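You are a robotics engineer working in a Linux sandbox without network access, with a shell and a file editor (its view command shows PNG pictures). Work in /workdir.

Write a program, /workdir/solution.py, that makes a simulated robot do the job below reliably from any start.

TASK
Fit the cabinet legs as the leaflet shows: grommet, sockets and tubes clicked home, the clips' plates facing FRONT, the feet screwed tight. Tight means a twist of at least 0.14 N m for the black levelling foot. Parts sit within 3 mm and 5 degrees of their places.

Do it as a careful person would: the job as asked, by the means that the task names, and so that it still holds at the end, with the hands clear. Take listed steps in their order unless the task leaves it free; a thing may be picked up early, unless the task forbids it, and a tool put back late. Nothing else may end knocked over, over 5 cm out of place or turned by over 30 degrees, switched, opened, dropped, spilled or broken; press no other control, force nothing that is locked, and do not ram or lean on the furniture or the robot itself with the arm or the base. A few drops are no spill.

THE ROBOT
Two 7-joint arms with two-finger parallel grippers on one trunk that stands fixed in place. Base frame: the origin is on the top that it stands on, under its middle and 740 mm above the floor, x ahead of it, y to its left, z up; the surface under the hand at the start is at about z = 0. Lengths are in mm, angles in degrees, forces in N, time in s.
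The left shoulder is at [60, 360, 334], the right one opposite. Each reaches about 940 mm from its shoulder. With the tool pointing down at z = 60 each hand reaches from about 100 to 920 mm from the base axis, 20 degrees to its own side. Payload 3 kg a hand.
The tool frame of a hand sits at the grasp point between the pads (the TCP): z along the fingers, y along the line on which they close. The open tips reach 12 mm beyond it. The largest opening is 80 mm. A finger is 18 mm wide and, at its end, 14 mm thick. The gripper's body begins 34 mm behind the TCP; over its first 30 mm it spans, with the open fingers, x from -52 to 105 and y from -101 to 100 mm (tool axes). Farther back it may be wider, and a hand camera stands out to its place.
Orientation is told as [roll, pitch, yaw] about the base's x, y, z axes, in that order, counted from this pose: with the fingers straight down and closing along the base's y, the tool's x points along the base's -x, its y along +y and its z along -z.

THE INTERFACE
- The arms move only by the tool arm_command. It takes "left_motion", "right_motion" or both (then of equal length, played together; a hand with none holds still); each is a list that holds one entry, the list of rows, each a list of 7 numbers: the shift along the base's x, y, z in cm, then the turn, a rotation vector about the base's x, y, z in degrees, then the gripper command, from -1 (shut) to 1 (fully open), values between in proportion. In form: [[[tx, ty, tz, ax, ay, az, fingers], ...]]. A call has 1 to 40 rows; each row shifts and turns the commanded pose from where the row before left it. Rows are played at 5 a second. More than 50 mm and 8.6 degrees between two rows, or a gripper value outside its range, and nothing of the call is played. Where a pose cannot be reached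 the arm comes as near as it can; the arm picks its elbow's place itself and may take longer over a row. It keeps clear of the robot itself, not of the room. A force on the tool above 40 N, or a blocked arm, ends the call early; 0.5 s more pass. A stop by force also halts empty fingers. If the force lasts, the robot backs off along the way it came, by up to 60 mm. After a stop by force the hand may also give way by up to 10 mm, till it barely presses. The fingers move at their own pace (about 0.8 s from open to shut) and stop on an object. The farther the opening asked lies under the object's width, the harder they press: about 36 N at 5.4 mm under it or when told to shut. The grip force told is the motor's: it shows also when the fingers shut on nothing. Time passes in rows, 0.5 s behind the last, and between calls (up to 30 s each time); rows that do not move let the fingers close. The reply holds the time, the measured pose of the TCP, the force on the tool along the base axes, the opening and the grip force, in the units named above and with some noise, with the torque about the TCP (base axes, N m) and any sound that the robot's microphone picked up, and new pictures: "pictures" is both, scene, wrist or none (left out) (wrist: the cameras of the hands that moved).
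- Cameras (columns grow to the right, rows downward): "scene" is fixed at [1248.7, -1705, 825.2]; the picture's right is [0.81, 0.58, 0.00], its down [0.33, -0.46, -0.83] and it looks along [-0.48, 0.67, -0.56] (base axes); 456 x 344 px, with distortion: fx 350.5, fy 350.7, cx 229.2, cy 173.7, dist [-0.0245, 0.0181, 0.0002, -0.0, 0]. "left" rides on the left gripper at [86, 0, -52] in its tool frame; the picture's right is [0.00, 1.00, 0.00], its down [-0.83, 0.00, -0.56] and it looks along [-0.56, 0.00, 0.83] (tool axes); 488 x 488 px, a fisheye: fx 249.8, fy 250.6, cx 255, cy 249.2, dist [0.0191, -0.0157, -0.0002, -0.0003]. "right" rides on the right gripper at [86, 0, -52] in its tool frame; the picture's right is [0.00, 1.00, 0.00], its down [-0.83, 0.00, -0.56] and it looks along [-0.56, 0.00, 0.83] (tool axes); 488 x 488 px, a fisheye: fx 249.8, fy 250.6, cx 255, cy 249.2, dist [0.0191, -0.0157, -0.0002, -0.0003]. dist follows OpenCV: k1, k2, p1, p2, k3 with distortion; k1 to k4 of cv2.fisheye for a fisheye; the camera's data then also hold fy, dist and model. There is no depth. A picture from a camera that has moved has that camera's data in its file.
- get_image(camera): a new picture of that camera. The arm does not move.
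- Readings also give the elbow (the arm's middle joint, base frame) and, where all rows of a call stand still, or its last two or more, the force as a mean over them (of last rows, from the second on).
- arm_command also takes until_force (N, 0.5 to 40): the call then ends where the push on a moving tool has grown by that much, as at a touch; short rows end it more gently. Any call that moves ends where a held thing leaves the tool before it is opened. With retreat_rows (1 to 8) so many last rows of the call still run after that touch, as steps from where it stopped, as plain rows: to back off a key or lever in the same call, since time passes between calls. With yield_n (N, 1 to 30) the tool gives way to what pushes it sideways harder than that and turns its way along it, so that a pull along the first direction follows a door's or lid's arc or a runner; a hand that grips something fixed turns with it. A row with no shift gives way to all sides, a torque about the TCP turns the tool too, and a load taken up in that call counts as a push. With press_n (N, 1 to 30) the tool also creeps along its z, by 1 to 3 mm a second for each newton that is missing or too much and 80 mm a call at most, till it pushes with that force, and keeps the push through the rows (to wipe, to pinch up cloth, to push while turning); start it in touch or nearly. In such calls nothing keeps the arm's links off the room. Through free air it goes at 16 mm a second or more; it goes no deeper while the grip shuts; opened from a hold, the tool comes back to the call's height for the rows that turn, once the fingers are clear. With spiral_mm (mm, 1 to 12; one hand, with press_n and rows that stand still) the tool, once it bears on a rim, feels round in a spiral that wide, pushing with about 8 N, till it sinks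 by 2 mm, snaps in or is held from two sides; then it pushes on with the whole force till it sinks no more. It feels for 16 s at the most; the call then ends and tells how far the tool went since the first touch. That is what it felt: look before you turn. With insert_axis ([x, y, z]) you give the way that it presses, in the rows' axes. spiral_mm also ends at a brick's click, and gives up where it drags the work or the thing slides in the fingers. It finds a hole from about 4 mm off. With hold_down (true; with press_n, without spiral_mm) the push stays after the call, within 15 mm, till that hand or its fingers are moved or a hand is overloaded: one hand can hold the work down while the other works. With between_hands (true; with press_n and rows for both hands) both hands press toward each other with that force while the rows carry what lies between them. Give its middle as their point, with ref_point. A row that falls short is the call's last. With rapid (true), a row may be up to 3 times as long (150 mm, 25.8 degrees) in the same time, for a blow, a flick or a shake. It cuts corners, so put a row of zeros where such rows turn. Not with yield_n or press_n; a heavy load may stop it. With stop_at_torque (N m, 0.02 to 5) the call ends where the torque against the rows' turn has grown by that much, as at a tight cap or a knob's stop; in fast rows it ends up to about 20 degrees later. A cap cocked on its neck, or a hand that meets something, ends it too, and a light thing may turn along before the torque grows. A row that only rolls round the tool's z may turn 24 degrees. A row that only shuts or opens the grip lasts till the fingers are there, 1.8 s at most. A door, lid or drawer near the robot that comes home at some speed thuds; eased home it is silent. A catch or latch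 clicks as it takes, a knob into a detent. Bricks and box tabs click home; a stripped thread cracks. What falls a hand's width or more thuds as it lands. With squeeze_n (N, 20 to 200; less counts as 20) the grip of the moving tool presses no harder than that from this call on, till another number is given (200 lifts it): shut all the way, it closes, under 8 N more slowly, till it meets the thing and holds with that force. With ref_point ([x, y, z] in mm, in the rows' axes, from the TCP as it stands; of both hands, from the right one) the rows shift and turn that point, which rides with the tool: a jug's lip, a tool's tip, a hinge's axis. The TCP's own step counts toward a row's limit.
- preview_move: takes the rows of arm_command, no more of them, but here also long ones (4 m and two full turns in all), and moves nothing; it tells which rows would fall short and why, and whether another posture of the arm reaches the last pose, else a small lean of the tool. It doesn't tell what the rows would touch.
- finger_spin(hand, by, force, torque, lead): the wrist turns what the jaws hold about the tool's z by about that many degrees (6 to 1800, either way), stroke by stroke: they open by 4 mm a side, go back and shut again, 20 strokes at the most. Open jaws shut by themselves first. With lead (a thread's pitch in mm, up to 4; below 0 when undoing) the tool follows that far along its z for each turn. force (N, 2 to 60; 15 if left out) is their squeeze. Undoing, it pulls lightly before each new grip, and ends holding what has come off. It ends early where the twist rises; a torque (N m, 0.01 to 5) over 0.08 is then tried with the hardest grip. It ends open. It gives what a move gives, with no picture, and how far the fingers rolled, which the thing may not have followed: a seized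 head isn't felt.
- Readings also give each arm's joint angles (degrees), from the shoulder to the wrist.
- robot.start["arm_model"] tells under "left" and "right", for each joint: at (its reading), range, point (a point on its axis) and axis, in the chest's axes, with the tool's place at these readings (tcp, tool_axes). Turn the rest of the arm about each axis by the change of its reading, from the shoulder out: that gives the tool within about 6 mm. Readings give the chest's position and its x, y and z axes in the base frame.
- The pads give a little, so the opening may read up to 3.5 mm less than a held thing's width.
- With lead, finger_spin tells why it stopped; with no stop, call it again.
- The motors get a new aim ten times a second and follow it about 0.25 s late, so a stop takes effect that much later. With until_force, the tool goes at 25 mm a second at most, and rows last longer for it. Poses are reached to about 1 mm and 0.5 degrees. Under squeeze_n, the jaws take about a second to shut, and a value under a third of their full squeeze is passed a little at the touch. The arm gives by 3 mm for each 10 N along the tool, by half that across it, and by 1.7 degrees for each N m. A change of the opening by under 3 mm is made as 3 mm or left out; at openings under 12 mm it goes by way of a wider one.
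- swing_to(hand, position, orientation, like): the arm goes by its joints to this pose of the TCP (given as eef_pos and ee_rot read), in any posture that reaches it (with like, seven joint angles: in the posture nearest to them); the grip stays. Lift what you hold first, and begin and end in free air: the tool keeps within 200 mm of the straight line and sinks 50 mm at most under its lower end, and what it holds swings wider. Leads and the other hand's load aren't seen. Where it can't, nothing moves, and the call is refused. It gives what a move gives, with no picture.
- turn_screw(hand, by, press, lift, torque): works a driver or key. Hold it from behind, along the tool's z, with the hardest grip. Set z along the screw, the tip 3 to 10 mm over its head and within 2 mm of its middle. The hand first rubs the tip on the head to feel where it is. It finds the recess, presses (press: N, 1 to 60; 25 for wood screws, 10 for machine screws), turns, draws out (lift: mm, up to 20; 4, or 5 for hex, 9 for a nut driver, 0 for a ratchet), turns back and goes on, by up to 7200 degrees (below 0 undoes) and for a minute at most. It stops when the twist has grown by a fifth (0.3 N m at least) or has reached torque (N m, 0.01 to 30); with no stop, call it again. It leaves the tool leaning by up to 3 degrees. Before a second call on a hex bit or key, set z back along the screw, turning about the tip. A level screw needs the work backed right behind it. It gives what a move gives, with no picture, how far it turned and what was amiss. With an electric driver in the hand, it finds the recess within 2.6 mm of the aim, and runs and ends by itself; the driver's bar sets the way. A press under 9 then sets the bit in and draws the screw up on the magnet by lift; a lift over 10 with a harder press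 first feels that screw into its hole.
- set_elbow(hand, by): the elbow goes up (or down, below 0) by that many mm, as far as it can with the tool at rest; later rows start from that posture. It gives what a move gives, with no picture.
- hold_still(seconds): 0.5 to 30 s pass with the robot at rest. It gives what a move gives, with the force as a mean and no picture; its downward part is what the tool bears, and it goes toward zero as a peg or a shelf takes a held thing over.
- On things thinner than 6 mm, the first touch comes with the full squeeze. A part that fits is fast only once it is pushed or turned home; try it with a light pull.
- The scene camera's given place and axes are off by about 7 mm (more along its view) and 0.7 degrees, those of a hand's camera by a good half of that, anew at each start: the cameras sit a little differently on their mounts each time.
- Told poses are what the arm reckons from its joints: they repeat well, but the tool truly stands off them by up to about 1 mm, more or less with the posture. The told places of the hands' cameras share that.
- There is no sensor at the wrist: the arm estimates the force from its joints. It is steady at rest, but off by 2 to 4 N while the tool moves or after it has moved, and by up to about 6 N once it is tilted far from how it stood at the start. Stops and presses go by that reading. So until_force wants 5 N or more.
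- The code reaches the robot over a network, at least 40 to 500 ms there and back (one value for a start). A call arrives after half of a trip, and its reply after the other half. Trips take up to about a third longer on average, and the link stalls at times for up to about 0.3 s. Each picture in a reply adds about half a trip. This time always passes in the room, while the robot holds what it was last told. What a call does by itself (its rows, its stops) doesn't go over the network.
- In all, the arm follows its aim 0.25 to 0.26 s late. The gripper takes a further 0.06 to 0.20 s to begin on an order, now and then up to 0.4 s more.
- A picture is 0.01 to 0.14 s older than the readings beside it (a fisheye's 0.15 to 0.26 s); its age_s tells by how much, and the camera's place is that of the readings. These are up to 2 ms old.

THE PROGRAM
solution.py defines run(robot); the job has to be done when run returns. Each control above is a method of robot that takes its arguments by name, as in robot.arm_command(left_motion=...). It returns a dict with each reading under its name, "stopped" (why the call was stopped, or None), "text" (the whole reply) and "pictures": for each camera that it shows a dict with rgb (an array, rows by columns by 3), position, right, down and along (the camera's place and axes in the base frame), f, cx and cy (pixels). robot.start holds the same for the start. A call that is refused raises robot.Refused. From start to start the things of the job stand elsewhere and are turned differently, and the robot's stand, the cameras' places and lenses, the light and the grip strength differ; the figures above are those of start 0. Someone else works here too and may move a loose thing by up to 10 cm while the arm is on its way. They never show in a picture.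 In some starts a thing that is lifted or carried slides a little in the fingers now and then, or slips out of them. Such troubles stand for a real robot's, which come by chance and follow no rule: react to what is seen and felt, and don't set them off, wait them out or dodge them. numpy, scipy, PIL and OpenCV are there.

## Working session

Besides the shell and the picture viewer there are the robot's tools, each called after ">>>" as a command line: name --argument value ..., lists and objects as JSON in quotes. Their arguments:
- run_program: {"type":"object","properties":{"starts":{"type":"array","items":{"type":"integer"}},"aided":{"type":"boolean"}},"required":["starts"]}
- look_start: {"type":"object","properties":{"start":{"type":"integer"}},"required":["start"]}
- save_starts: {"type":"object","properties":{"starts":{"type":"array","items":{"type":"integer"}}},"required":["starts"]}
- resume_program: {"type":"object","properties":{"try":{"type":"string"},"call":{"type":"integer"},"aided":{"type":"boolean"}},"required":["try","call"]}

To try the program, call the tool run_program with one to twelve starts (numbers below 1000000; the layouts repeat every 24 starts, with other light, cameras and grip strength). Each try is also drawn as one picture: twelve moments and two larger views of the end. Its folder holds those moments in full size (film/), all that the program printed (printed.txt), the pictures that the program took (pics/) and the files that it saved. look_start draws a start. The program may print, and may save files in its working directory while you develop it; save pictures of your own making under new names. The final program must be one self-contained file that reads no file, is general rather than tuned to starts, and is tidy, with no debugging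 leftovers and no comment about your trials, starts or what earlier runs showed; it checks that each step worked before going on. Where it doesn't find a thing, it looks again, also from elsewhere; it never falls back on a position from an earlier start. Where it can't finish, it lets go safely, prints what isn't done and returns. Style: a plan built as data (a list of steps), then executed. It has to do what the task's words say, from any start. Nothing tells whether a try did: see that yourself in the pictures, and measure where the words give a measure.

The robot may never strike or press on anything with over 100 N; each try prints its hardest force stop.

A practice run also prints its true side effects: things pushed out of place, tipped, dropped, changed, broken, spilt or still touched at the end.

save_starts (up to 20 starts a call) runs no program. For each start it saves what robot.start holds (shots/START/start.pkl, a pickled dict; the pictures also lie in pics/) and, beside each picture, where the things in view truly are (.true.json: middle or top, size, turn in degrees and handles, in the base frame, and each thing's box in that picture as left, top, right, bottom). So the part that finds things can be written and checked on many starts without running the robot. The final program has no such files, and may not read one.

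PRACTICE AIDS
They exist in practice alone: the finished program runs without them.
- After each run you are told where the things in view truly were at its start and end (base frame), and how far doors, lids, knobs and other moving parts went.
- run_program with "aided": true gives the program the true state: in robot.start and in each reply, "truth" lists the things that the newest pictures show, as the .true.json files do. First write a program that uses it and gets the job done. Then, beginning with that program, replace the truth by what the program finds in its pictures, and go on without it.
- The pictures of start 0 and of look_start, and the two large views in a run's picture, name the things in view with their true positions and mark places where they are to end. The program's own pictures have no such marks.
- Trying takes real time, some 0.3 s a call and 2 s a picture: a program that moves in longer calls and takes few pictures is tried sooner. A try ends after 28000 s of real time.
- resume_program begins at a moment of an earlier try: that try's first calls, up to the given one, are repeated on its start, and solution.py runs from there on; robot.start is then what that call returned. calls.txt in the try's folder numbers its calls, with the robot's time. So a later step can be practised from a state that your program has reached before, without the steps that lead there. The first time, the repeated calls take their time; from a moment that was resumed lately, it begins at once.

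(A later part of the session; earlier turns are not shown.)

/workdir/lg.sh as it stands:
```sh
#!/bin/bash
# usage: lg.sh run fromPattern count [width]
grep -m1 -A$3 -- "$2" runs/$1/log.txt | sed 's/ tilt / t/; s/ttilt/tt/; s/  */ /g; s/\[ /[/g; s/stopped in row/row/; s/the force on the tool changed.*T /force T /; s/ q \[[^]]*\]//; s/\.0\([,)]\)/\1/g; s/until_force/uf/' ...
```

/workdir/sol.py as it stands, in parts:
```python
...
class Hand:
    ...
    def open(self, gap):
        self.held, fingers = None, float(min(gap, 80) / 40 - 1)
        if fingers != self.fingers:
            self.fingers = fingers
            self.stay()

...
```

```bash
cd /workdir && python3 -c "
import pickle,numpy as np
s=pickle.load(open('shots/0/start.pkl','rb'))
for h in ('left','right'):
    m=s['arm_model'][h]
    for k,v in m.items(): print(h,k,v)
"; grep -n -A16 'def locate_panel' src_015/f_scene.py; grep -A12 'STEP click_in tube left front' runs/017_start21/log.txt | head -13 | cut -c1-420; grep '#172' runs/017_start23/log.txt
```

```text
left at [-28.57, -28.04, 0.45, 142.71, 0.23, 65.24, -28.21]
left range [[-164.0, 164.0], [-99.0, 99.0], [-164.0, 164.0], [6.0, 174.0], [-164.0, 164.0], [-33.0, 179.0], [-209.0, 119.0]]
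left point [[60.0, 360.0, 0.0], [60.0, 360.0, 0.0], [-70.5, 289.0, 278.9], [-6.2, 323.2, 317.7], [331.6, 504.5, 232.4], [331.6, 504.5, 232.4], [409.3, 546.3, 125.6]]
left axis [[0.0, 0.0, -1.0], [-0.4782, 0.8782, 0.0], [0.4129, 0.2248, -0.8826], [-0.4722, 0.8815, 0.0037], [-0.8004, -0.4304, 0.4173], [-0.4737, 0.8807, 0.0], [-0.0015, -0.0008, 1.0]]
left slides [False, False, False, False, False, False, False]
left tcp [409.4, 546.4, 25.6]
left tool_axes [[-1.0, -0.0011, -0.0015], [-0.0011, 1.0, 0.0008], [0.0015, 0.0008, -1.0]]
right at [39.67, 24.56, 4.29, 90.83, -2.02, 64.64, 44.37]
right range [[-164.0, 164.0], [-99.0, 99.0], [-164.0, 164.0], [6.0, 174.0], [-164.0, 164.0], [-33.0, 179.0], [-209.0, 119.0]]
right point [[60.0, -360.0, 0.0], [60.0, -360.0, 0.0], [161.1, -276.2, 287.5], [214.7, -223.7, 253.3], [489.9, 41.9, 163.6], [489.9, 41.9, 163.6], [552.8, 103.6, 56.7]]
right axis [[0.0, 0.0, 1.0], [-0.6383, 0.7698, 0.0], [0.3199, 0.2653, 0.9096], [-0.6889, 0.7242, 0.0311], [0.6457, 0.6327, -0.4275], [-0.7001, 0.714, -0.0007], [0.0011, 0.0001, -1.0]]
right slides [False, False, False, False, False, False, False]
right tcp [552.9, 103.6, -43.3]
right tool_axes [[-1.0, -0.0011, -0.0011], [-0.0011, 1.0, 0.0001], [0.0011, 0.0001, -1.0]]
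127:    def locate_panel(self, hand):
128-        """Finds the panel with this hand's camera, and that camera's true seat by the panel's holes."""
129-        for aside, distance in ((0, 380), (-80, 420), (80, 420), (0, 470)):
130-            views = self.views_from(hand, [viewpoint(self.panel[:3, 3] + (0, aside, 0), distance, 0, 10)])
131-            panel = find_panel(views[0]) if views else None
132-            if panel is None:
133-                continue
134-            side = hand.outward
135-            views += self.views_from(hand, [
136-                viewpoint(apply(panel, (x, side * y, 0)), distance, side * yaw, pitch)
137-                for x, y, distance, yaw, pitch in ((0, 110, 190, -30, 0), (-60, 60, 150, 30, -10),
138-                                                   (0, 60, 230, 80, -15), (30, 140, 160, 120, 0),
139-                                                   (-10, 40, 220, 165, 5))])
140-            mount, panel, unexplained = calibrate(views, panel)
141-            if unexplained < 0.7:
142-                hand.mount, hand.panel, self.panel = mount, panel, panel
143-                hand.white = panel_colour(views[0], panel)
STEP click_in tube left front at call 190
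GRASP left [447.2 355.1  27.8 -11.5   5.    0. ] open 58 release 90 grip 32 merit -56.9
  #191 t418/813 l 19 [480.1 340.1 107.1] [   0.   -20.1 -176.2] F [ 1.9 -1.5 -0.3] Mz -0.29 gap 50.0 q [-29, 14, 30, 138, -7, 50, -169]   T [('tu', 460.0, 354.0, 27.0, 78.0, 90)]
  #192 t419/814 l 2 [480.1 339.9 107. ] [   0.   -20.1 -176.3] F [ 2.  -1.7 -0.2] Mz -0.28 gap 80.0 q [-29, 14, 30, 138, -7, 50, -169]   T [('tu', 460.0, 354.0, 27.0, 78.0, 90)]
  #193 pic 39
  #194 t423/817 l 14 [457.4 343.  140.2] [  -0.1  -20.  -101.1] F [ 1.1 -0.7 -1.2] Mz -0.34 gap 80.0 q [-31, -1, 29, 152, 33, 39, -131]   T [('tu', 460.0, 354.0, 27.0, 78.0, 90)]
  #195 pic 40
  #196 t427/821 l 16 [437.5 357.2 108.1] [ -0.1 -20.  -11.5] F [-0.5 -1.8  0.1] Mz 0.14 gap 80.0 q [-19, 6, 32, 153, 111, -4, -111]   T [('tu', 460.0, 354.0, 27.0, 78.0, 90)]
  #197 pic 41
  #198 t430/825 l 16 [458.6 362.6 135.7] [ -0.3 -20.1  73.8] F [-0.3 -1.7  0.7] Mz 0.17 gap 80.0 q [40, 23, -29, 126, 164, -33, -79]  ['left hand out of reach, approached as far as the arm can: row 14 (row 14: joint 5, 6 at its end (1 is at the shoulder); short by 4.0 mm and 4.0 degree'] T [('tu', 460.0, 354.0, 27.0, 78.0, 90)]
  #199 t431/826 l 5 [457.8 363.4 136.1] [ -0.9 -19.9  74.7] F [ 0.3 -3.   0.7] Mz 0.16 gap 80.0 q [40, 23, -29, 126, 164, -33, -79]  ['left hand out of reach, approached as far as the arm can: row 2 (row 2: joint 5, 6 at its end (1 is at the shoulder); short by 4.0 mm and 2.0 degrees)'] T [('tu', 460.0, 354.0, 27.0, 78.0, 90)]
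  #200 t432/827 l 5 [457.8 363.4 135.9] [ -1.1 -20.3  75.3] F [ 0.  -2.3 -0.1] Mz -0.03 gap 80.0 q [41, 23, -30, 126, 163, -32, -77]  ['left hand out of reach, approached as far as the arm can: row 2 (row 2: joint 5, 6 at its end (1 is at the shoulder); short by 4.0 mm and 2.0 degrees)'] T [('tu', 460.0, 354.0, 27.0, 78.0, 90)]
  #201 t433/827 l 5 [458.  363.3 134.7] [ -1.1 -20.3  75.8] F [-0.4 -1.8  0.8] Mz 0.03 gap 80.0 q [41, 24, -30, 126, 164, -33, -77]  ['left hand out of reach, approached as far as the arm can: row 2 (row 2: joint 5, 6 at its end (1 is at the shoulder); short by 4.0 mm and 2.0 degrees)'] T [('tu', 460.0, 354.0, 27.0, 78.0, 90)]
  #172 t388/810 r 10 [325.  393.  127.9] [  0.1 -15.1  39.7] F [-1.   0.2 -1. ] Mz -0.22 gap 35.2 q [39, 70, 58, 67, -71, 62, 60]  ['right hand out of reach, approached as far as the arm can: row 7 (row 7: the arm would meet the other arm; short by 7.0 mm and 0.0 degrees)'] T 
```

```bash
cd /workdir && grep -n 'out of reach\|swing_to\|set_elbow' runs/017_start{3,5,10}/log.txt | cut -c1-330; grep -h '^PANEL' runs/01[57]*/log.txt; tail -3 runs/017_start21/calls.txt | cut -c1-600
```

```text
runs/017_start3/log.txt:42:  #25 t72/107 r swing_to{'position': [399.9, -560.5, 320.0], 'orientation': [0.0, -0.1, -44.69999999999999], 'like': [-30.536654025095693, -26.1371976208939, 0.0, 147.2241758352205, 0.0, 58.91606445524373, 14.170077898179613]} [ 400.2 -561.   320.3] [  0.1  -0.1 -44.6] F [ 0.2 -0.4  2. ] Mz 0.27 gap 79
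runs/017_start3/log.txt:182:  #125 t314/554 l swing_to{'position': [432.0, 53.1, 220.0], 'orientation': [0.2, -20.1, 36.400000000000006], 'like': [46.27934433017323, -2.114707854176089, 0.0, 141.44497010333126, 0.0, 41.66007226079679, 92.01188496710914]} [432.7  53.2 219.9] [  0.2 -19.9  36.4] F [ 0.6 -0.2 -1.5] Mz 0.03 gap 79.9
runs/017_start3/log.txt:271:  #193 t466/812 l swing_to{'position': [374.3, 400.8, 289.7], 'orientation': [-0.1, -0.2, -97.9], 'like': [-7.474430101450362, -40.085678921107124, 0.0, 161.9051792529738, 0.0, 58.43007867567652, -105.42025502491936]} [374.  400.9 289.4] [ -0.3  -0.1 -98. ] F [ 0.8  0.  -2.1] Mz 0.08 gap 35.6 q [-8, -
runs/017_start3/log.txt:300:  #212 t510/878 l swing_to{'position': [437.0, 404.5, 220.0], 'orientation': [-0.2, -20.1, -9.300000000000011], 'like': [-9.131067420480868, -24.718794138300872, 0.0, 170.13370696893458, 0.0, 16.12462802875735, -22.098600312096366]} [437.2 404.4 219.2] [ -0.1 -20.1  -9.2] F [ 0.6  1.4 -2.2] Mz 0.04 ga
runs/017_start3/log.txt:324:  #232 t556/936 l swing_to{'position': [477.7, 85.3, 220.6], 'orientation': [0.0, -19.8, 13.5], 'like': [37.98118609973408, -2.4511082127145443, 0.0, 144.74860928451514, 0.0, 27.779297380162078, 59.54563556951419]} [477.9  85.3 220.8] [ -0.3 -19.7  13.9] F [ 1.   1.5 -2.9] Mz -0.08 gap 79.9 q [23, -3,
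runs/017_start3/log.txt:417:  #294 t698/1151 l swing_to{'position': [437.6, 317.0, 220.1], 'orientation': [0.0, -10.0, 68.69999999999999], 'like': [10.780840567474428, -19.610637681991676, 0.0, 158.91494713339878, 0.0, 39.749717328397494, 83.9854612781261]} [437.4 317.1 220.1] [ -0.1 -10.2  68.8] F [ 0.8 -0.2 -2. ] Mz 0.08 gap 7
runs/017_start3/log.txt:420:  #297 t710/1161 l swing_to{'position': [392.8, 350.8, 220.4], 'orientation': [0.2, -19.7, -133.9], 'like': [-5.419698954405913, -19.32223504998896, 0.0, 155.6151858737181, 0.0, 59.66438232785242, -144.5594198051222]} [392.8 350.9 220.2] [   0.1  -19.6 -133.8] F [ 1.2  1.  -0.6] Mz 0.0 gap 79.9 q [2, 
runs/017_start3/log.txt:462:  #328 t782/1264 l set_elbow{'by': 100} [500.6  10.5 290. ] [  -0.3    0.  -143.5] F [-0.5  0.3 -4.7] Mz 0.04 gap 35.8 q [-28, 14, 70, 118, -15, 58, -94]  ['left hand out of reach, approached as far as the arm can: row 1'] T [('tu', 500.0, 10.0, 256.0, 1.0, 0)]
runs/017_start3/log.txt:479:  #340 t804/1304 l swing_to{'position': [396.8, 189.9, 220.2], 'orientation': [0.3, 0.0, -132.1], 'like': [26.774303703526435, -19.551143637264914, 0.0, 158.06665701930842, 0.0, 41.29520400247405, -105.36109393145654]} [396.4 190.  220.2] [   0.3    0.  -132. ] F [ 2.3 -0.2 -2.2] Mz 0.03 gap 49.8 q [2
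runs/017_start3/log.txt:814:  #609 t1305/2556 l swing_to{'position': [650.5, 478.0, 220.4], 'orientation': [0.0, -20.0, 90.30000000000001], 'like': [-5.6994640973563175, 16.07081698202157, 0.0, 116.5192540688407, 0.0, 48.359470635741495, 92.46210668583711]} [650.7 477.9 220.9] [  0.  -20.2  90.2] F [-0.1  3.5 -2.6] Mz -0.1 gap 7
runs/017_start3/log.txt:918:  #690 t1433/2890 l swing_to{'position': [560.7, 190.0, 220.3], 'orientation': [0.3, -0.1, 173.69999999999993], 'like': [18.662467305422005, 5.331267673611684, 0.0, 129.82593149163353, 0.0, 44.97696795373899, -167.76765664099952]} [560.7 189.5 220.3] [  0.4  -0.1 173.7] F [ 0.1  0.9 -4.7] Mz -0.01 gap
runs/017_start5/log.txt:48:  #31 t77/118 r swing_to{'position': [513.2, -432.3, 254.9], 'orientation': [0.1, -10.1, 78.60000000000002], 'like': [-12.878143712201465, -8.898897517776973, 0.0, 141.46674044042538, 0.0, 48.579126922126456, -95.40560027146643]} [ 513.  -432.5  255.1] [ -0.2 -10.   78.8] F [-1.4 -1.9  0.4] Mz -0.1 gap
runs/017_start5/log.txt:270:  #192 t409/771 l swing_to{'position': [468.3, 269.4, 219.2], 'orientation': [-0.1, -19.8, 0.19999999999998863], 'like': [14.098232439430832, -17.022317752304247, 0.0, 163.6084777857357, 0.0, 14.552377591136146, 17.08062451237909]} [468.3 269.4 218.8] [ -0.2 -19.6   0.2] F [-2.6 -2.   2. ] Mz 0.02 gap
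runs/017_start5/log.txt:305:  #218 t466/837 r swing_to{'position': [538.6, -30.7, 219.5], 'orientation': [-0.5, -19.9, 94.89999999999998], 'like': [29.652193540591572, 10.578762042310892, 0.0, 126.50607561759993, 0.0, 36.8593306061954, -73.2606821073539]} [538.3 -31.1 219.9] [ -0.4 -19.9  94.9] F [-1.5 -1.1  0.6] Mz -0.13 gap 80
runs/017_start5/log.txt:415:  #295 t621/1069 r swing_to{'position': [559.0, -436.1, 220.1], 'orientation': [0.2, -9.7, -84.2], 'like': [-5.566592346303146, 0.9805458484068978, 0.0, 136.435612327802, 0.0, 41.27485726420309, 82.80393382014063]} [ 558.9 -436.3  219.6] [  0.2  -9.7 -84.1] F [ 0.4 -2.3  1.1] Mz -0.17 gap 79.6 q [32, 
runs/017_start5/log.txt:419:  #299 t628/1076 r swing_to{'position': [556.7, -439.9, 219.4], 'orientation': [0.1, -10.0, -4.099999999999994], 'like': [-9.470704990242533, -1.7035734345952278, 0.0, 142.34165543484116, 0.0, 29.52495371694465, -5.889834577523106]} [ 556.6 -439.7  219.1] [  0.1 -10.   -4.1] F [-1.3  1.1  1.1] Mz -0.0
runs/017_start5/log.txt:832:  #627 t1148/2520 l swing_to{'position': [561.8, 140.3, 220.0], 'orientation': [-0.3, 0.1, 173.90000000000003], 'like': [23.757659162275015, 8.191307120719735, 0.0, 125.98394045678577, 0.0, 45.921169805796474, -162.21408803162623]} [561.8 140.4 220.1] [ -0.5   0.2 173.8] F [-1.3 -1.2 -0.3] Mz 0.07 gap
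runs/017_start10/log.txt:48:  #31 t81/137 r swing_to{'position': [515.6, -434.2, 255.5], 'orientation': [-0.1, -10.2, 79.10000000000002], 'like': [-13.055842195693915, -8.531447835096884, 0.0, 141.02290775610567, 0.0, 48.590981380213144, -96.09907009800432]} [ 515.6 -434.6  255.2] [ -0.2 -10.4  79.1] F [-0.7  0.5  0.9] Mz 0.0 ga
runs/017_start10/log.txt:296:  #209 t460/824 l swing_to{'position': [500.3, -39.9, 219.9], 'orientation': [-0.2, 0.5, -147.6], 'like': [42.40309032674006, 15.363630872860739, 0.0, 115.77391779919222, 0.0, 49.026260473721926, -104.99579886379112]} [500.6 -40.  220.2] [  -0.1    0.5 -147.4] F [ 1.2 -1.1  3.2] Mz 0.23 gap 54.8 q [4
runs/017_start10/log.txt:818:  #612 t1144/2529 l swing_to{'position': [561.9, 137.9, 220.5], 'orientation': [-0.1, -0.3, 174.0], 'like': [23.865933710235126, 8.439602539960092, 0.0, 125.50512586024583, 0.0, 46.47148369070451, -162.13306541924916]} [562.  137.7 221. ] [  0.   -0.3 174.1] F [0.  0.8 0.5] Mz 0.09 gap 68.0 q [22, 8,
PANEL right [478.9 -39.7  27. ] 0.05 mount [ 3.8  0.4 -1.3]
PANEL left [480.  -39.9  27. ] -0.07 mount [3.1 2.8 5.8]
PANEL right [479.5  11.2  27. ] 0.23 mount [ 0.9 -2.7  5.5]
PANEL left [480.   11.1  27. ] -0.22 mount [-1.1 -1.3  1.1]
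PANEL right [478.4 110.9  27. ] 0.33 mount [-0.4  1.8 -0.4]
PANEL left [480.6 110.8  27. ] 0.06 mount [-2.5  1.3  2.3]
PANEL right [481.6 -90.   27. ] 0.14 mount [ 2.3 -0.9  7.5]
PANEL left [480.5 -90.   27. ] 0.0 mount [-0.2 -3.6 -0.1]
PANEL right [479.8 -38.8  27. ] -0.15 mount [-5.1  0.2  2.7]
PANEL left [479.7 -40.5  27. ] -0.02 mount [-3.  -0.8  4.4]
PANEL right [479.9   8.9  27. ] 0.12 mount [-0.2 -0.4 -2.4]
PANEL right [480.   9.  27.] -0.02 mount [ 0.2 -0.3 -2.5]
PANEL right [479.9   9.2  27. ] 0.19 mount [-0.1 -0.3 -2.3]
PANEL right [480.    9.3  27. ] 0.05 mount [ 0.1 -0.4 -2.5]
PANEL right [479.7   8.7  27. ] 0.22 mount [-0.4 -0.4 -2.4]
PANEL right [480.1   9.2  27. ] 0.2 mount [-0.2  0.1 -2.2]
PANEL right [479.9   9.4  27. ] 0.11 mount [ 0.1 -0.6 -2.6]
PANEL right [481.   60.9  27. ] 0.07 mount [-2.6 -1.7 -0.7]
PANEL left [480.2  60.3  27. ] 0.01 mount [ 0.2 -3.  -1.2]
PANEL right [477.6   9.5  27. ] 0.01 mount [4.3 2.9 2.9]
PANEL left [480.3  10.2  27. ] -0.2 mount [-1.3  0.7 -7.9]
PANEL right [479.9   9.2  27. ] 0.18 mount [ 2.8 -0.9 -7.7]
PANEL left [479.   10.5  27. ] -0.03 mount [ 2.1 -7.1 -3.5]
PANEL right [479.  -40.7  27. ] 0.58 mount [2.8 0.5 1. ]
PANEL left [479.  -39.7  27. ] -0.22 mount [ 3.4  1.3 -0.6]
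235 469.7 s arm_command
236 470.6 s arm_command
237 471.6 s arm_command
```

```bash
cd /workdir && for s in 3 5 10; do echo == $s; grep 'STEP face\|STEP tighten\|STEP slip\|^PLATE\|^FEEL\|SETBACK' runs/017_start$s/log.txt | sed 's/clip \[.*sup/sup/; s/ERR.*tyaw/tyaw/; s/ at call.*//' | awk '/^PLATE/{printf "%s@%s(t%s) ", $2,$4,$NF; next}{printf "\n%s: ", $0}'; echo; done
```

```text
== 3

SETBACK a socket slipped out of the fingers: 
SETBACK a tube is not where it was: 
STEP slip_on clip left front: 
STEP face_front clip left front: 2.1@0(t2.0) 
STEP slip_on clip right front: 
STEP face_front clip right front: 2.7@0(t3.0) 
STEP tighten foot right rear: 
FEEL done turned 1135 press 25.0: 
STEP tighten foot left rear: 
FEEL done turned 1135 press 25.0: 
STEP tighten foot right front: 2.1@1050.2(t2.0) 2.2@1054.1(t2.0) 2.4@1057.8(t2.0) 2.2@1062.0(t2.0) 2.1@1065.7(t2.0) 1.8@1069.8(t1.0) 1.1@1073.5(t1.0) 0.7@1075.6(t1.0) 0.3@1077.7(t0.0) -0.1@1079.7(t0.0) -0.4@1081.5(t0.0) -1.0@1083.5(t-1.0) -3.0@1085.7(t-3.0) -3.0@1085.7(t-3.0) 
STEP tighten foot left front: 3.1@1049.6(t3.0) 3.2@1053.7(t3.0) 3.2@1057.7(t3.0) 3.1@1061.4(t3.0) 2.9@1065.6(t2.0) 2.5@1069.6(t2.0) 2.0@1073.5(t2.0) 1.7@1075.2(t2.0) 1.3@1077.0(t1.0) 1.0@1079.1(t1.0) 0.7@1081.3(t1.0) 0.3@1083.1(t0.0) -1.7@1085.2(t-2.0) -2.0@1085.2(t-2.0) 
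== 5

STEP slip_on clip left front: 
STEP face_front clip left front: 5.9@0(t6.0) 5.8@0(t6.0) 3.1@0(t3.0) 3.0@0(t3.0) 
STEP slip_on clip right front: 
SETBACK a clip is not where it was: 
STEP slip_on clip right front: 
STEP face_front clip right front: 2.2@0(t2.0) 
STEP tighten foot right rear: 
FEEL done turned 1135 press 25.0: 
STEP tighten foot left rear: 
FEEL done turned 1135 press 25.0: 
STEP tighten foot right front: -0.1@1050.1(t0.0) 0.3@1054.0(t0.0) 0.1@1058.1(t0.0) -0.0@1062.0(t0.0) -0.0@1065.8(t0.0) -0.2@1069.9(t-1.0) -0.7@1073.8(t-1.0) -5.8@1075.8(t-6.0) -6.1@1075.8(t-6.0) -6.2@1075.8(t-7.0) -0.7@1075.8(t-1.0) 0.3@1075.8(t0.0) 
STEP tighten foot left front: 1.9@1050.0(t2.0) 2.6@1053.9(t2.0) 2.5@1057.7(t2.0) 2.3@1061.9(t2.0) 2.1@1065.7(t2.0) 1.6@1069.7(t2.0) 1.3@1073.6(t1.0) 0.9@1075.7(t1.0) 0.6@1077.4(t1.0) 0.4@1079.6(t0.0) 0.0@1081.4(t0.0) -0.3@1083.4(t0.0) -1.9@1085.3(t-2.0) -2.1@1085.3(t-2.0) 
== 10

SETBACK a tube is not where it was: 
STEP slip_on clip left front: 
STEP face_front clip left front: 0.3@0(t0.0) 0.0@0(t0.0) 2.7@0(t3.0) 2.9@0(t3.0) 
STEP slip_on clip right front: 
STEP face_front clip right front: 4.0@0(t4.0) 4.0@0(t4.0) 2.9@0(t3.0) 2.8@0(t3.0) 
STEP tighten foot right rear: 
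FEEL done turned 1135 press 25.0: 
STEP tighten foot left rear: 
FEEL done turned 1135 press 25.0: 
STEP tighten foot right front: 1.2@1049.9(t1.0) 1.1@1053.8(t1.0) 1.4@1057.4(t1.0) 1.5@1061.5(t1.0) 1.3@1065.4(t1.0) 1.0@1069.4(t1.0) 0.6@1073.2(t0.0) 0.3@1075.3(t0.0) -0.1@1077.2(t0.0) -0.4@1079.2(t-1.0) -0.9@1081.5(t-1.0) -1.2@1083.4(t-1.0) -2.9@1085.3(t-3.0) -3.1@1085.3(t-3.0) -3.6@1085.3(t-4.0) -0.1@1085.3(t0.0) 
STEP tighten foot left front: 1.8@1049.7(t2.0) 1.9@1053.6(t2.0) 2.0@1057.9(t2.0) 2.1@1061.6(t1.0) 1.9@1065.6(t1.0) 1.5@1069.6(t1.0) 1.1@1073.6(t1.0) 0.7@1075.5(t1.0) 0.2@1077.5(t0.0) -0.0@1079.4(t0.0) -0.2@1081.6(t0.0) -0.6@1083.6(t-1.0) -2.2@1085.2(t-2.0) -2.3@1085.2(t-2.0) 
```

```bash
cd /workdir && ./lg.sh 017_start10 'STEP tighten foot left front' 60 230 | grep -v 'pic '
```

```text
STEP tighten foot left front at call 574
 #575 t1112/2393 l 5 [562.1 138.4 157.5] [-0.2 -0.4 -163.5] F [0. -0.6 1.7] Mz 0.1 gap 66.0 T [('cl', 568, 139, 63, 92, 0), ('so', 561, 139, 36, 89, 0), ('tu', 562, 139, 75, 84, 0), ('fo', 562, 139, 121, -86, 0)]
 #576 t1113/2394 l 3 [562.2 138.3 157.5] [-0.2 0.1 -110. ] F [-0.4 1.3 1.4] Mz 0.1 gap 66.0 T [('cl', 568, 139, 63, 92, 0), ('so', 561, 139, 36, 89, 0), ('tu', 562, 139, 75, 84, 0), ('fo', 562, 139, 121, -86, 0)]
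 #577 t1115/2395 l 6 [561.4 137.7 134. ] [-0.2 0.1 -110.2] F [-0.6 -0.4 3.6] Mz 0.28 gap 66.0 T [('cl', 568, 139, 63, 92, 0), ('so', 561, 139, 36, 89, 0), ('tu', 562, 139, 75, 84, 0), ('fo', 562, 139, 121, -86, 0)]
 #578 t1117/2402 l 3 [561.3 137.8 134. ] [-0.1 0.1 -110.2] F [-0.9 0. 3.6] Mz 0.28 gap 54.0 T [('cl', 568, 139, 63, 92, 0), ('so', 561, 139, 36, 89, 0), ('tu', 562, 139, 75, 84, 0), ('fo', 562, 139, 121, -86, 0)]
 #579 t1118/2409 l 4{'press_n': 25.0} [562.5 137.3 134.1] [-0.4 0.1 -110.2] F [-9.3 4.1 26.2] Mz 0.27 gap 54.0 T [('cl', 568, 139, 63, 92, 1), ('so', 562, 139, 36, 89, 1), ('tu', 562, 139, 75, 84, 1), ('fo', 562, 138, 121, -86, 1)
 #580 t1120/2416 l 3{'press_n': 25.0} [562.3 137.6 133.7] [-0.3 -0.1 -149.9] F [-7.6 3.2 24.9] Mz 0.15 gap 54.0 T [('cl', 568, 139, 63, 92, 1), ('so', 562, 139, 36, 89, 1), ('tu', 562, 139, 75, 84, 1), ('fo', 562, 138, 121, -125, 
SIGHT clip [562.7 139. 64.5] t0.3 sup 0.65 yaw 1.8 ERR [0.8 0.2 1.5] tt 1 tyaw 2.0 moved [1.2 -2.2 -0.7]
PLATE 1.8 turned 1049.7 clip [562.7 139. 64.5] t0.3 sup 1.00 yaw 1.8 ERR [0.8 0.2 1.5] tt 1 tyaw 2.0
 #582 t1121/2424 l 1{'press_n': 25.0} [562.6 137.6 133.6] [-0.3 0. -153.8] F [-9.7 3. 24.7] Mz 0.22 gap 54.0 T [('cl', 568, 139, 63, 92, 1), ('so', 562, 139, 36, 89, 1), ('tu', 562, 139, 75, 84, 1), ('fo', 563, 138, 121, -129, 1)]
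PLATE 1.9 turned 1053.6 clip [562.7 139. 64.5] t0.3 sup 1.00 yaw 1.9 ERR [0.8 0.2 1.5] tt 1 tyaw 2.0
 #584 t1122/2431 l 1{'press_n': 25.0} [562.5 137.9 133.4] [-0.1 0. -158.1] F [-5.6 2.6 23.3] Mz 0.32 gap 54.0 T [('cl', 568, 139, 63, 92, 0), ('so', 562, 139, 36, 89, 0), ('tu', 562, 139, 75, 84, 1), ('fo', 562, 139, 120, -134, 1)
PLATE 2.0 turned 1057.9 clip [562.7 138.9 64.7] t0.3 sup 1.00 yaw 2.0 ERR [0.8 0.1 1.7] tt 0 tyaw 2.0
 #586 t1123/2439 l 1{'press_n': 25.0} [562.7 137.4 133.4] [-0.4 0. -161.8] F [-8.7 4.9 24.3] Mz 0.28 gap 54.0 T [('cl', 568, 139, 63, 91, 1), ('so', 562, 139, 36, 89, 1), ('tu', 562, 139, 75, 84, 1), ('fo', 563, 138, 120, -137, 1)
PLATE 2.1 turned 1061.6 clip [563. 138.7 64.6] t0.3 sup 1.00 yaw 2.1 ERR [1.1 -0.1 1.6] tt 1 tyaw 1.0
 #588 t1124/2446 l 1{'press_n': 25.0} [562.7 137.8 133.4] [-0.2 0. -165.8] F [-5.8 2.8 24.3] Mz 0.21 gap 54.0 T [('cl', 568, 139, 63, 91, 1), ('so', 562, 139, 36, 89, 1), ('tu', 562, 139, 75, 84, 1), ('fo', 563, 138, 120, -141, 1)
PLATE 1.9 turned 1065.6 clip [563.1 138.7 64.5] t0.3 sup 1.00 yaw 1.9 ERR [1.2 -0.1 1.6] tt 1 tyaw 1.0
 #590 t1126/2454 l 1{'press_n': 25.0} [562.7 137.8 133.3] [-0.1 0. -169.8] F [-4.5 1.6 23.6] Mz 0.22 gap 54.0 T [('cl', 568, 139, 63, 91, 1), ('so', 562, 139, 36, 89, 1), ('tu', 562, 139, 75, 83, 1), ('fo', 563, 138, 120, -145, 1)
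PLATE 1.5 turned 1069.6 clip [563. 139. 64.6] t0.3 sup 1.00 yaw 1.5 ERR [1.1 0.1 1.6] tt 1 tyaw 1.0
 #592 t1127/2462 l 1{'press_n': 25.0} [562.7 137.9 133.2] [-0.1 -0.1 -173.8] F [-6.4 2.1 24.7] Mz 0.24 gap 54.0 T [('cl', 568, 139, 63, 91, 1), ('so', 562, 139, 36, 88, 1), ('tu', 562, 139, 75, 83, 1), ('fo', 563, 139, 120, -149, 
PLATE 1.1 turned 1073.6 clip [562.9 138.6 64.6] t0.3 sup 1.00 yaw 1.1 ERR [1. -0.3 1.6] tt 1 tyaw 1.0
 #594 t1128/2470 l 1{'press_n': 25.0} [562.7 137.8 133.2] [-0.1 0. -175.7] F [-6.2 3.1 25.1] Mz 0.33 gap 54.0 T [('cl', 568, 139, 63, 91, 1), ('so', 562, 139, 36, 88, 1), ('tu', 562, 139, 75, 83, 1), ('fo', 563, 138, 120, -151, 1)
PLATE 0.7 turned 1075.5 clip [563.1 138.9 64.5] t0.3 sup 1.00 yaw 0.6 ERR [1.2 -0.1 1.5] tt 1 tyaw 1.0
 #596 t1129/2477 l 1{'press_n': 25.0} [562.7 137.8 133.2] [0. 0.1 -177.7] F [-6.8 3.8 24.5] Mz 0.32 gap 54.0 T [('cl', 568, 139, 63, 90, 1), ('so', 562, 139, 36, 88, 1), ('tu', 562, 139, 75, 83, 1), ('fo', 563, 139, 120, -153, 1)]
PLATE 0.2 turned 1077.5 clip [562.9 138.7 64.4] t0.3 sup 1.00 yaw 0.2 ERR [1. -0.3 1.5] tt 1 tyaw 0.0
 #598 t1130/2484 l 1{'press_n': 25.0} [562.7 137.8 133.1] [0. 0.1 -179.6] F [-8. 3.5 26.4] Mz 0.3 gap 54.0 T [('cl', 568, 139, 63, 90, 1), ('so', 562, 139, 36, 87, 1), ('tu', 562, 139, 75, 82, 1), ('fo', 563, 138, 120, -155, 1)]
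PLATE -0.0 turned 1079.4 clip [563. 138.5 64.2] t0.3 sup 1.00 yaw -0.0 ERR [1.1 -0.5 1.3] tt 1 tyaw 0.0
 #600 t1132/2492 l 1{'press_n': 25.0} [563. 137.6 133.1] [-0.1 -0.1 178.2] F [-7.7 2.6 25.4] Mz 0.27 gap 54.0 T [('cl', 568, 139, 63, 90, 1), ('so', 562, 139, 36, 87, 1), ('tu', 562, 139, 75, 82, 1), ('fo', 563, 138, 120, -157, 1)
PLATE -0.2 turned 1081.6 clip [563.1 138.4 64.2] t0.3 sup 1.00 yaw -0.2 ERR [1.2 -0.6 1.2] tt 1 tyaw 0.0
 #602 t1133/2499 l 1{'press_n': 25.0} [562.8 137.7 133.1] [0. 0.1 176.2] F [-6.5 3.7 26.1] Mz 0.3 gap 54.0 T [('cl', 568, 139, 63, 89, 1), ('so', 562, 139, 36, 87, 1), ('tu', 562, 139, 75, 82, 1), ('fo', 563, 138, 120, -159, 1)]
PLATE -0.6 turned 1083.6 clip [563. 138.5 64.2] t0.3 sup 1.00 yaw -0.6 ERR [1.1 -0.6 1.2] tt 1 tyaw -1.0
 #604 t1134/2507 l 1{'press_n': 25.0} [563.2 137.6 133. ] [0. 0. 174.6] F [-6.9 2.5 24.4] Mz 0.43 gap 54.0 T [('cl', 568, 139, 63, 88, 1), ('so', 562, 139, 36, 85, 1), ('tu', 562, 139, 75, 80, 1), ('fo', 563, 138, 120, -161, 1)]
PLATE -2.2 turned 1085.2 clip [563.1 138.4 64.1] t0.3 sup 1.00 yaw -2.2 ERR [1.2 0.2 1.1] tt 1 tyaw -2.0
 #606 t1135/2515 l 3{'uf': 6} [562.9 137.5 133.1] [0. 0.1 174.4] F [-0.7 -0.7 3.4] Mz 0.18 gap 54.0 STOP row 2 (left hand): force T [('cl', 568, 138, 63, 88, 1), ('so', 562, 139, 36, 85, 1), ('tu', 562, 139, 75, 80, 1), ('fo', 563
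PLATE -2.3 turned 1085.2 clip [562.8 138.3 64.2] t0.3 sup 1.00 yaw -2.3 ERR [0.9 0.1 1.2] tt 1 tyaw -2.0
 #608 t1137/2522 l 2 [561.9 138. 132.9] [0. -0.3 174. ] F [-1.3 -0.1 3.3] Mz 0.12 gap 68.0 T [('cl', 568, 139, 63, 87, 0), ('so', 562, 139, 36, 85, 0), ('tu', 562, 139, 75, 79, 0), ('fo', 562, 139, 121, -161, 0)]
 #609 t1140/2524 l 9 [561.6 137.7 181.1] [-0.1 -0.3 174. ] F [-0.7 -0.1 -0.6] Mz 0.08 gap 68.0 T [('cl', 568, 139, 63, 87, 0), ('so', 562, 139, 36, 85, 0), ('tu', 562, 139, 75, 79, 0), ('fo', 562, 139, 121, -161, 0)]
SIGHT foot [563.2 138.5 121.9] t0.3 sup 0.77 ERR [1.2 -0.5 0.9] tt 0 moved [1.4 -0.9 1.9]
STEP clear_hands at call 610
 #611 t1142/2527 l 6 [561.9 137.9 220.5] [-0.1 -0.3 174. ] F [0. -1.8 -0.2] Mz 0.12 gap 68.0 T [('cl', 568, 139, 63, 87, 0), ('so', 562, 139, 36, 85, 0), ('tu', 562, 139, 75, 79, 0), ('fo', 562, 139, 121, -161, 0)]
 #612 t1144/2529 l swing_to{'position': [561.9, 137.9, 220.5], 'orientation': [-0.1, -0.3, 174.0], 'like': [23.865933710235126, 8.439602539960092, 0, 125.50512586024583, 0, 46.47148369070451, -162.13306541924916]} [562. 137.7 221.
 #613 t1151/2536 l 33 [399.4 559.5 320.3] [-0.2 0. 45. ] F [0.2 -0.6 1.7] Mz 0.08 gap 68.0 T 
```

```bash
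cd /workdir && ./lg.sh 017_start5 'STEP tighten foot right front' 48 260 | grep -v 'pic \|^PLATE' | sed "s/'//g"
```

```text
STEP tighten foot right front at call 504
 #505 t989/2041 l 5 [563.1 -220.3 155.8] [0.2 0.1 171.1] F [-0.2 -0.7 0.8] Mz 0.1 gap 66.0 T [(cl, 569, -221, 63, 90, 0), (so, 563, -220, 36, 88, 0), (tu, 563, -221, 75, 85, 0), (fo, 563, -221, 121, -97, 0)]
 #506 t990/2042 l 4 [563.2 -220.6 156.2] [0.1 -0.3 -109.9] F [-1.7 -0.6 2.2] Mz 0.13 gap 66.0 T [(cl, 569, -221, 63, 90, 0), (so, 563, -220, 36, 88, 0), (tu, 563, -221, 75, 85, 0), (fo, 563, -221, 121, -97, 0)]
 #507 t992/2044 l 6 [563.5 -220.3 133.3] [0.1 -0.3 -110.1] F [-1.5 -3.5 4.2] Mz -0.02 gap 66.0 T [(cl, 569, -221, 63, 90, 0), (so, 563, -220, 36, 88, 0), (tu, 563, -221, 75, 85, 0), (fo, 563, -221, 121, -97, 0)]
 #508 t994/2051 l 3 [563. -220.3 133.5] [0.4 0.1 -110.1] F [-3.2 -1.7 1.6] Mz 0.09 gap 53.1 T [(cl, 569, -221, 63, 90, 0), (so, 563, -221, 36, 88, 0), (tu, 563, -221, 75, 85, 0), (fo, 563, -221, 121, -97, 0)]
 #509 t995/2058 l 4{press_n: 25.0} [563.3 -220.9 133.4] [0.3 0.1 -110.1] F [-8.1 3.2 25.4] Mz 0.09 gap 53.1 T [(cl, 569, -221, 63, 90, 1), (so, 563, -221, 36, 88, 1), (tu, 563, -221, 75, 85, 1), (fo, 563, -221, 121, -97, 1)]
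 #510 t996/2065 l 2{press_n: 25.0} [563.8 -221.7 133. ] [0.1 -0.1 -149.8] F [-6.8 2.3 23. ] Mz 0.07 gap 53.1 T [(cl, 569, -221, 63, 90, 1), (so, 563, -221, 36, 88, 1), (tu, 563, -221, 75, 85, 1), (fo, 563, -222, 121, -137, 1)]
SIGHT clip [563.1 -220.9 63.5] t1.1 sup 0.60 yaw -0.3 ERR [0.2 0. 0.6] tt 1 tyaw 0.0 moved [0.4 -0.1 -0.9]
 #512 t997/2072 l 1{press_n: 25.0} [563.6 -221.7 132.9] [0.2 0.2 -153.7] F [-6.7 4.6 26.7] Mz -0.04 gap 53.1 T [(cl, 569, -221, 63, 90, 1), (so, 563, -221, 36, 88, 1), (tu, 563, -221, 75, 85, 1), (fo, 563, -222, 120, -140, 1)]
 #514 t998/2080 l 1{press_n: 25.0} [563.8 -221.6 132.9] [0.3 0.3 -157.8] F [-6.5 1.1 24.6] Mz 0.0 gap 53.1 T [(cl, 569, -221, 63, 90, 1), (so, 563, -221, 36, 88, 1), (tu, 563, -221, 75, 85, 1), (fo, 563, -222, 120, -145, 1)]
 #516 t999/2086 l 1{press_n: 25.0} [563.9 -221.9 132.8] [0.2 0.3 -161.7] F [-6.2 2.8 23.9] Mz -0.11 gap 53.1 T [(cl, 569, -221, 63, 90, 1), (so, 563, -221, 36, 88, 1), (tu, 563, -221, 75, 84, 1), (fo, 563, -222, 120, -149, 1)]
 #518 t1000/2093 l 1{press_n: 25.0} [564. -221.7 132.8] [0.3 0.3 -165.5] F [-6.1 2.1 25.9] Mz 0.19 gap 53.1 T [(cl, 569, -221, 63, 90, 1), (so, 563, -221, 36, 87, 1), (tu, 563, -221, 75, 84, 1), (fo, 563, -222, 120, -152, 1)]
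 #520 t1001/2099 l 1{press_n: 25.0} [563.9 -221.9 132.7] [0.3 0.4 -169.6] F [-4.1 3.4 24.3] Mz 0.22 gap 53.1 T [(cl, 569, -221, 63, 89, 1), (so, 563, -221, 36, 87, 1), (tu, 563, -221, 75, 84, 1), (fo, 563, -222, 120, -156, 1)]
 #522 t1002/2106 l 1{press_n: 25.0} [563.9 -222.1 132.7] [0.3 0.5 -173.5] F [-3.9 2.7 24.1] Mz 0.2 gap 53.1 T [(cl, 569, -221, 63, 89, 1), (so, 563, -221, 36, 87, 1), (tu, 563, -221, 75, 84, 1), (fo, 563, -222, 120, -160, 1)]
 #524 t1003/2111 l 1{press_n: 25.0} [564. -222.2 132.7] [0.2 0.6 -175.5] F [-4.9 3. 22.7] Mz 0.11 gap 53.1 T [(cl, 570, -222, 63, 84, 1), (so, 563, -221, 36, 87, 1), (tu, 563, -221, 75, 83, 1), (fo, 563, -222, 120, -162, 1)]
 #526 t1004/2119 l 3{uf: 6} [563.6 -221.6 132.8] [0.5 0.7 -175.6] F [0.6 -2.5 2.5] Mz -0.01 gap 53.1 STOP row 2 (left hand): force T [(cl, 569, -222, 63, 84, 0), (so, 563, -221, 36, 86, 0), (tu, 563, -221, 75, 83, 0), (fo, 563, -221, 120, -163, 0)]
 #528 t1006/2125 l 2 [562.9 -220.4 132.4] [0.1 0.4 -175.6] F [-1. -3.2 0.6] Mz -0.06 gap 66.2 T [(cl, 569, -222, 63, 84, 0), (so, 563, -221, 36, 86, 0), (tu, 563, -221, 75, 83, 0), (fo, 563, -221, 120, -162, 0)]
 #529 t1007/2126 l 1 [563. -220.4 132.5] [0.1 0.5 -175.6] F [-1.1 -3.2 0.6] Mz -0.06 gap 66.2 T [(cl, 569, -222, 63, 84, 0), (so, 563, -221, 36, 86, 0), (tu, 563, -221, 75, 83, 0), (fo, 563, -221, 120, -162, 0)]
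 #530 t1008/2127 l 5 [563.7 -220.6 132.9] [-0.1 -0.2 -175.6] F [-0.1 -2.6 2.7] Mz -0.05 gap 66.2 T [(cl, 569, -222, 63, 84, 0), (so, 563, -221, 36, 86, 0), (tu, 563, -221, 75, 83, 0), (fo, 563, -221, 120, -162, 0)]
 #531 t1010/2133 l 3 [563.7 -220.5 132.8] [-0.1 -0.2 -175.6] F [-0.1 -2.6 2.8] Mz -0.05 gap 53.1 T [(cl, 569, -221, 63, 83, 0), (so, 563, -221, 36, 86, 0), (tu, 563, -220, 75, 83, 0), (fo, 563, -220, 120, -162, 0)]
SIGHT clip [563.8 -220.9 64.4] t0.7 sup 0.62 yaw -6.4 ERR [0.9 -0.6 1.5] tt 0 tyaw -7.0 moved [0.3 0.3 -0.1]
 #533 t1011/2140 l 1 [563.7 -220.4 132.8] [-0.1 -0.2 -170. ] F [-2.4 -2.9 0.5] Mz -0.06 gap 53.1 T [(cl, 569, -221, 63, 89, 0), (so, 563, -221, 36, 92, 0), (tu, 563, -220, 75, 89, 0), (fo, 563, -220, 120, -157, 0)]
SIGHT clip [563.4 -220.8 63.7] t0.9 sup 0.64 yaw -0.9 ERR [0.5 0.1 0.8] tt 0 tyaw -1.0 moved [-0.4 0.2 -0.6]
 #535 t1012/2147 l 1 [563.7 -220.4 132.8] [-0.1 -0.2 -168.9] F [-2.8 -2.3 0.6] Mz -0.05 gap 53.1 T [(cl, 569, -221, 63, 90, 0), (so, 563, -221, 36, 93, 0), (tu, 563, -220, 75, 90, 0), (fo, 563, -220, 120, -156, 0)]
SIGHT clip [563.8 -220.8 63.8] t1.1 sup 0.63 yaw 0.1 ERR [0.9 0.2 0.9] tt 0 tyaw 0.0 moved [0.3 -0. 0.1]
```

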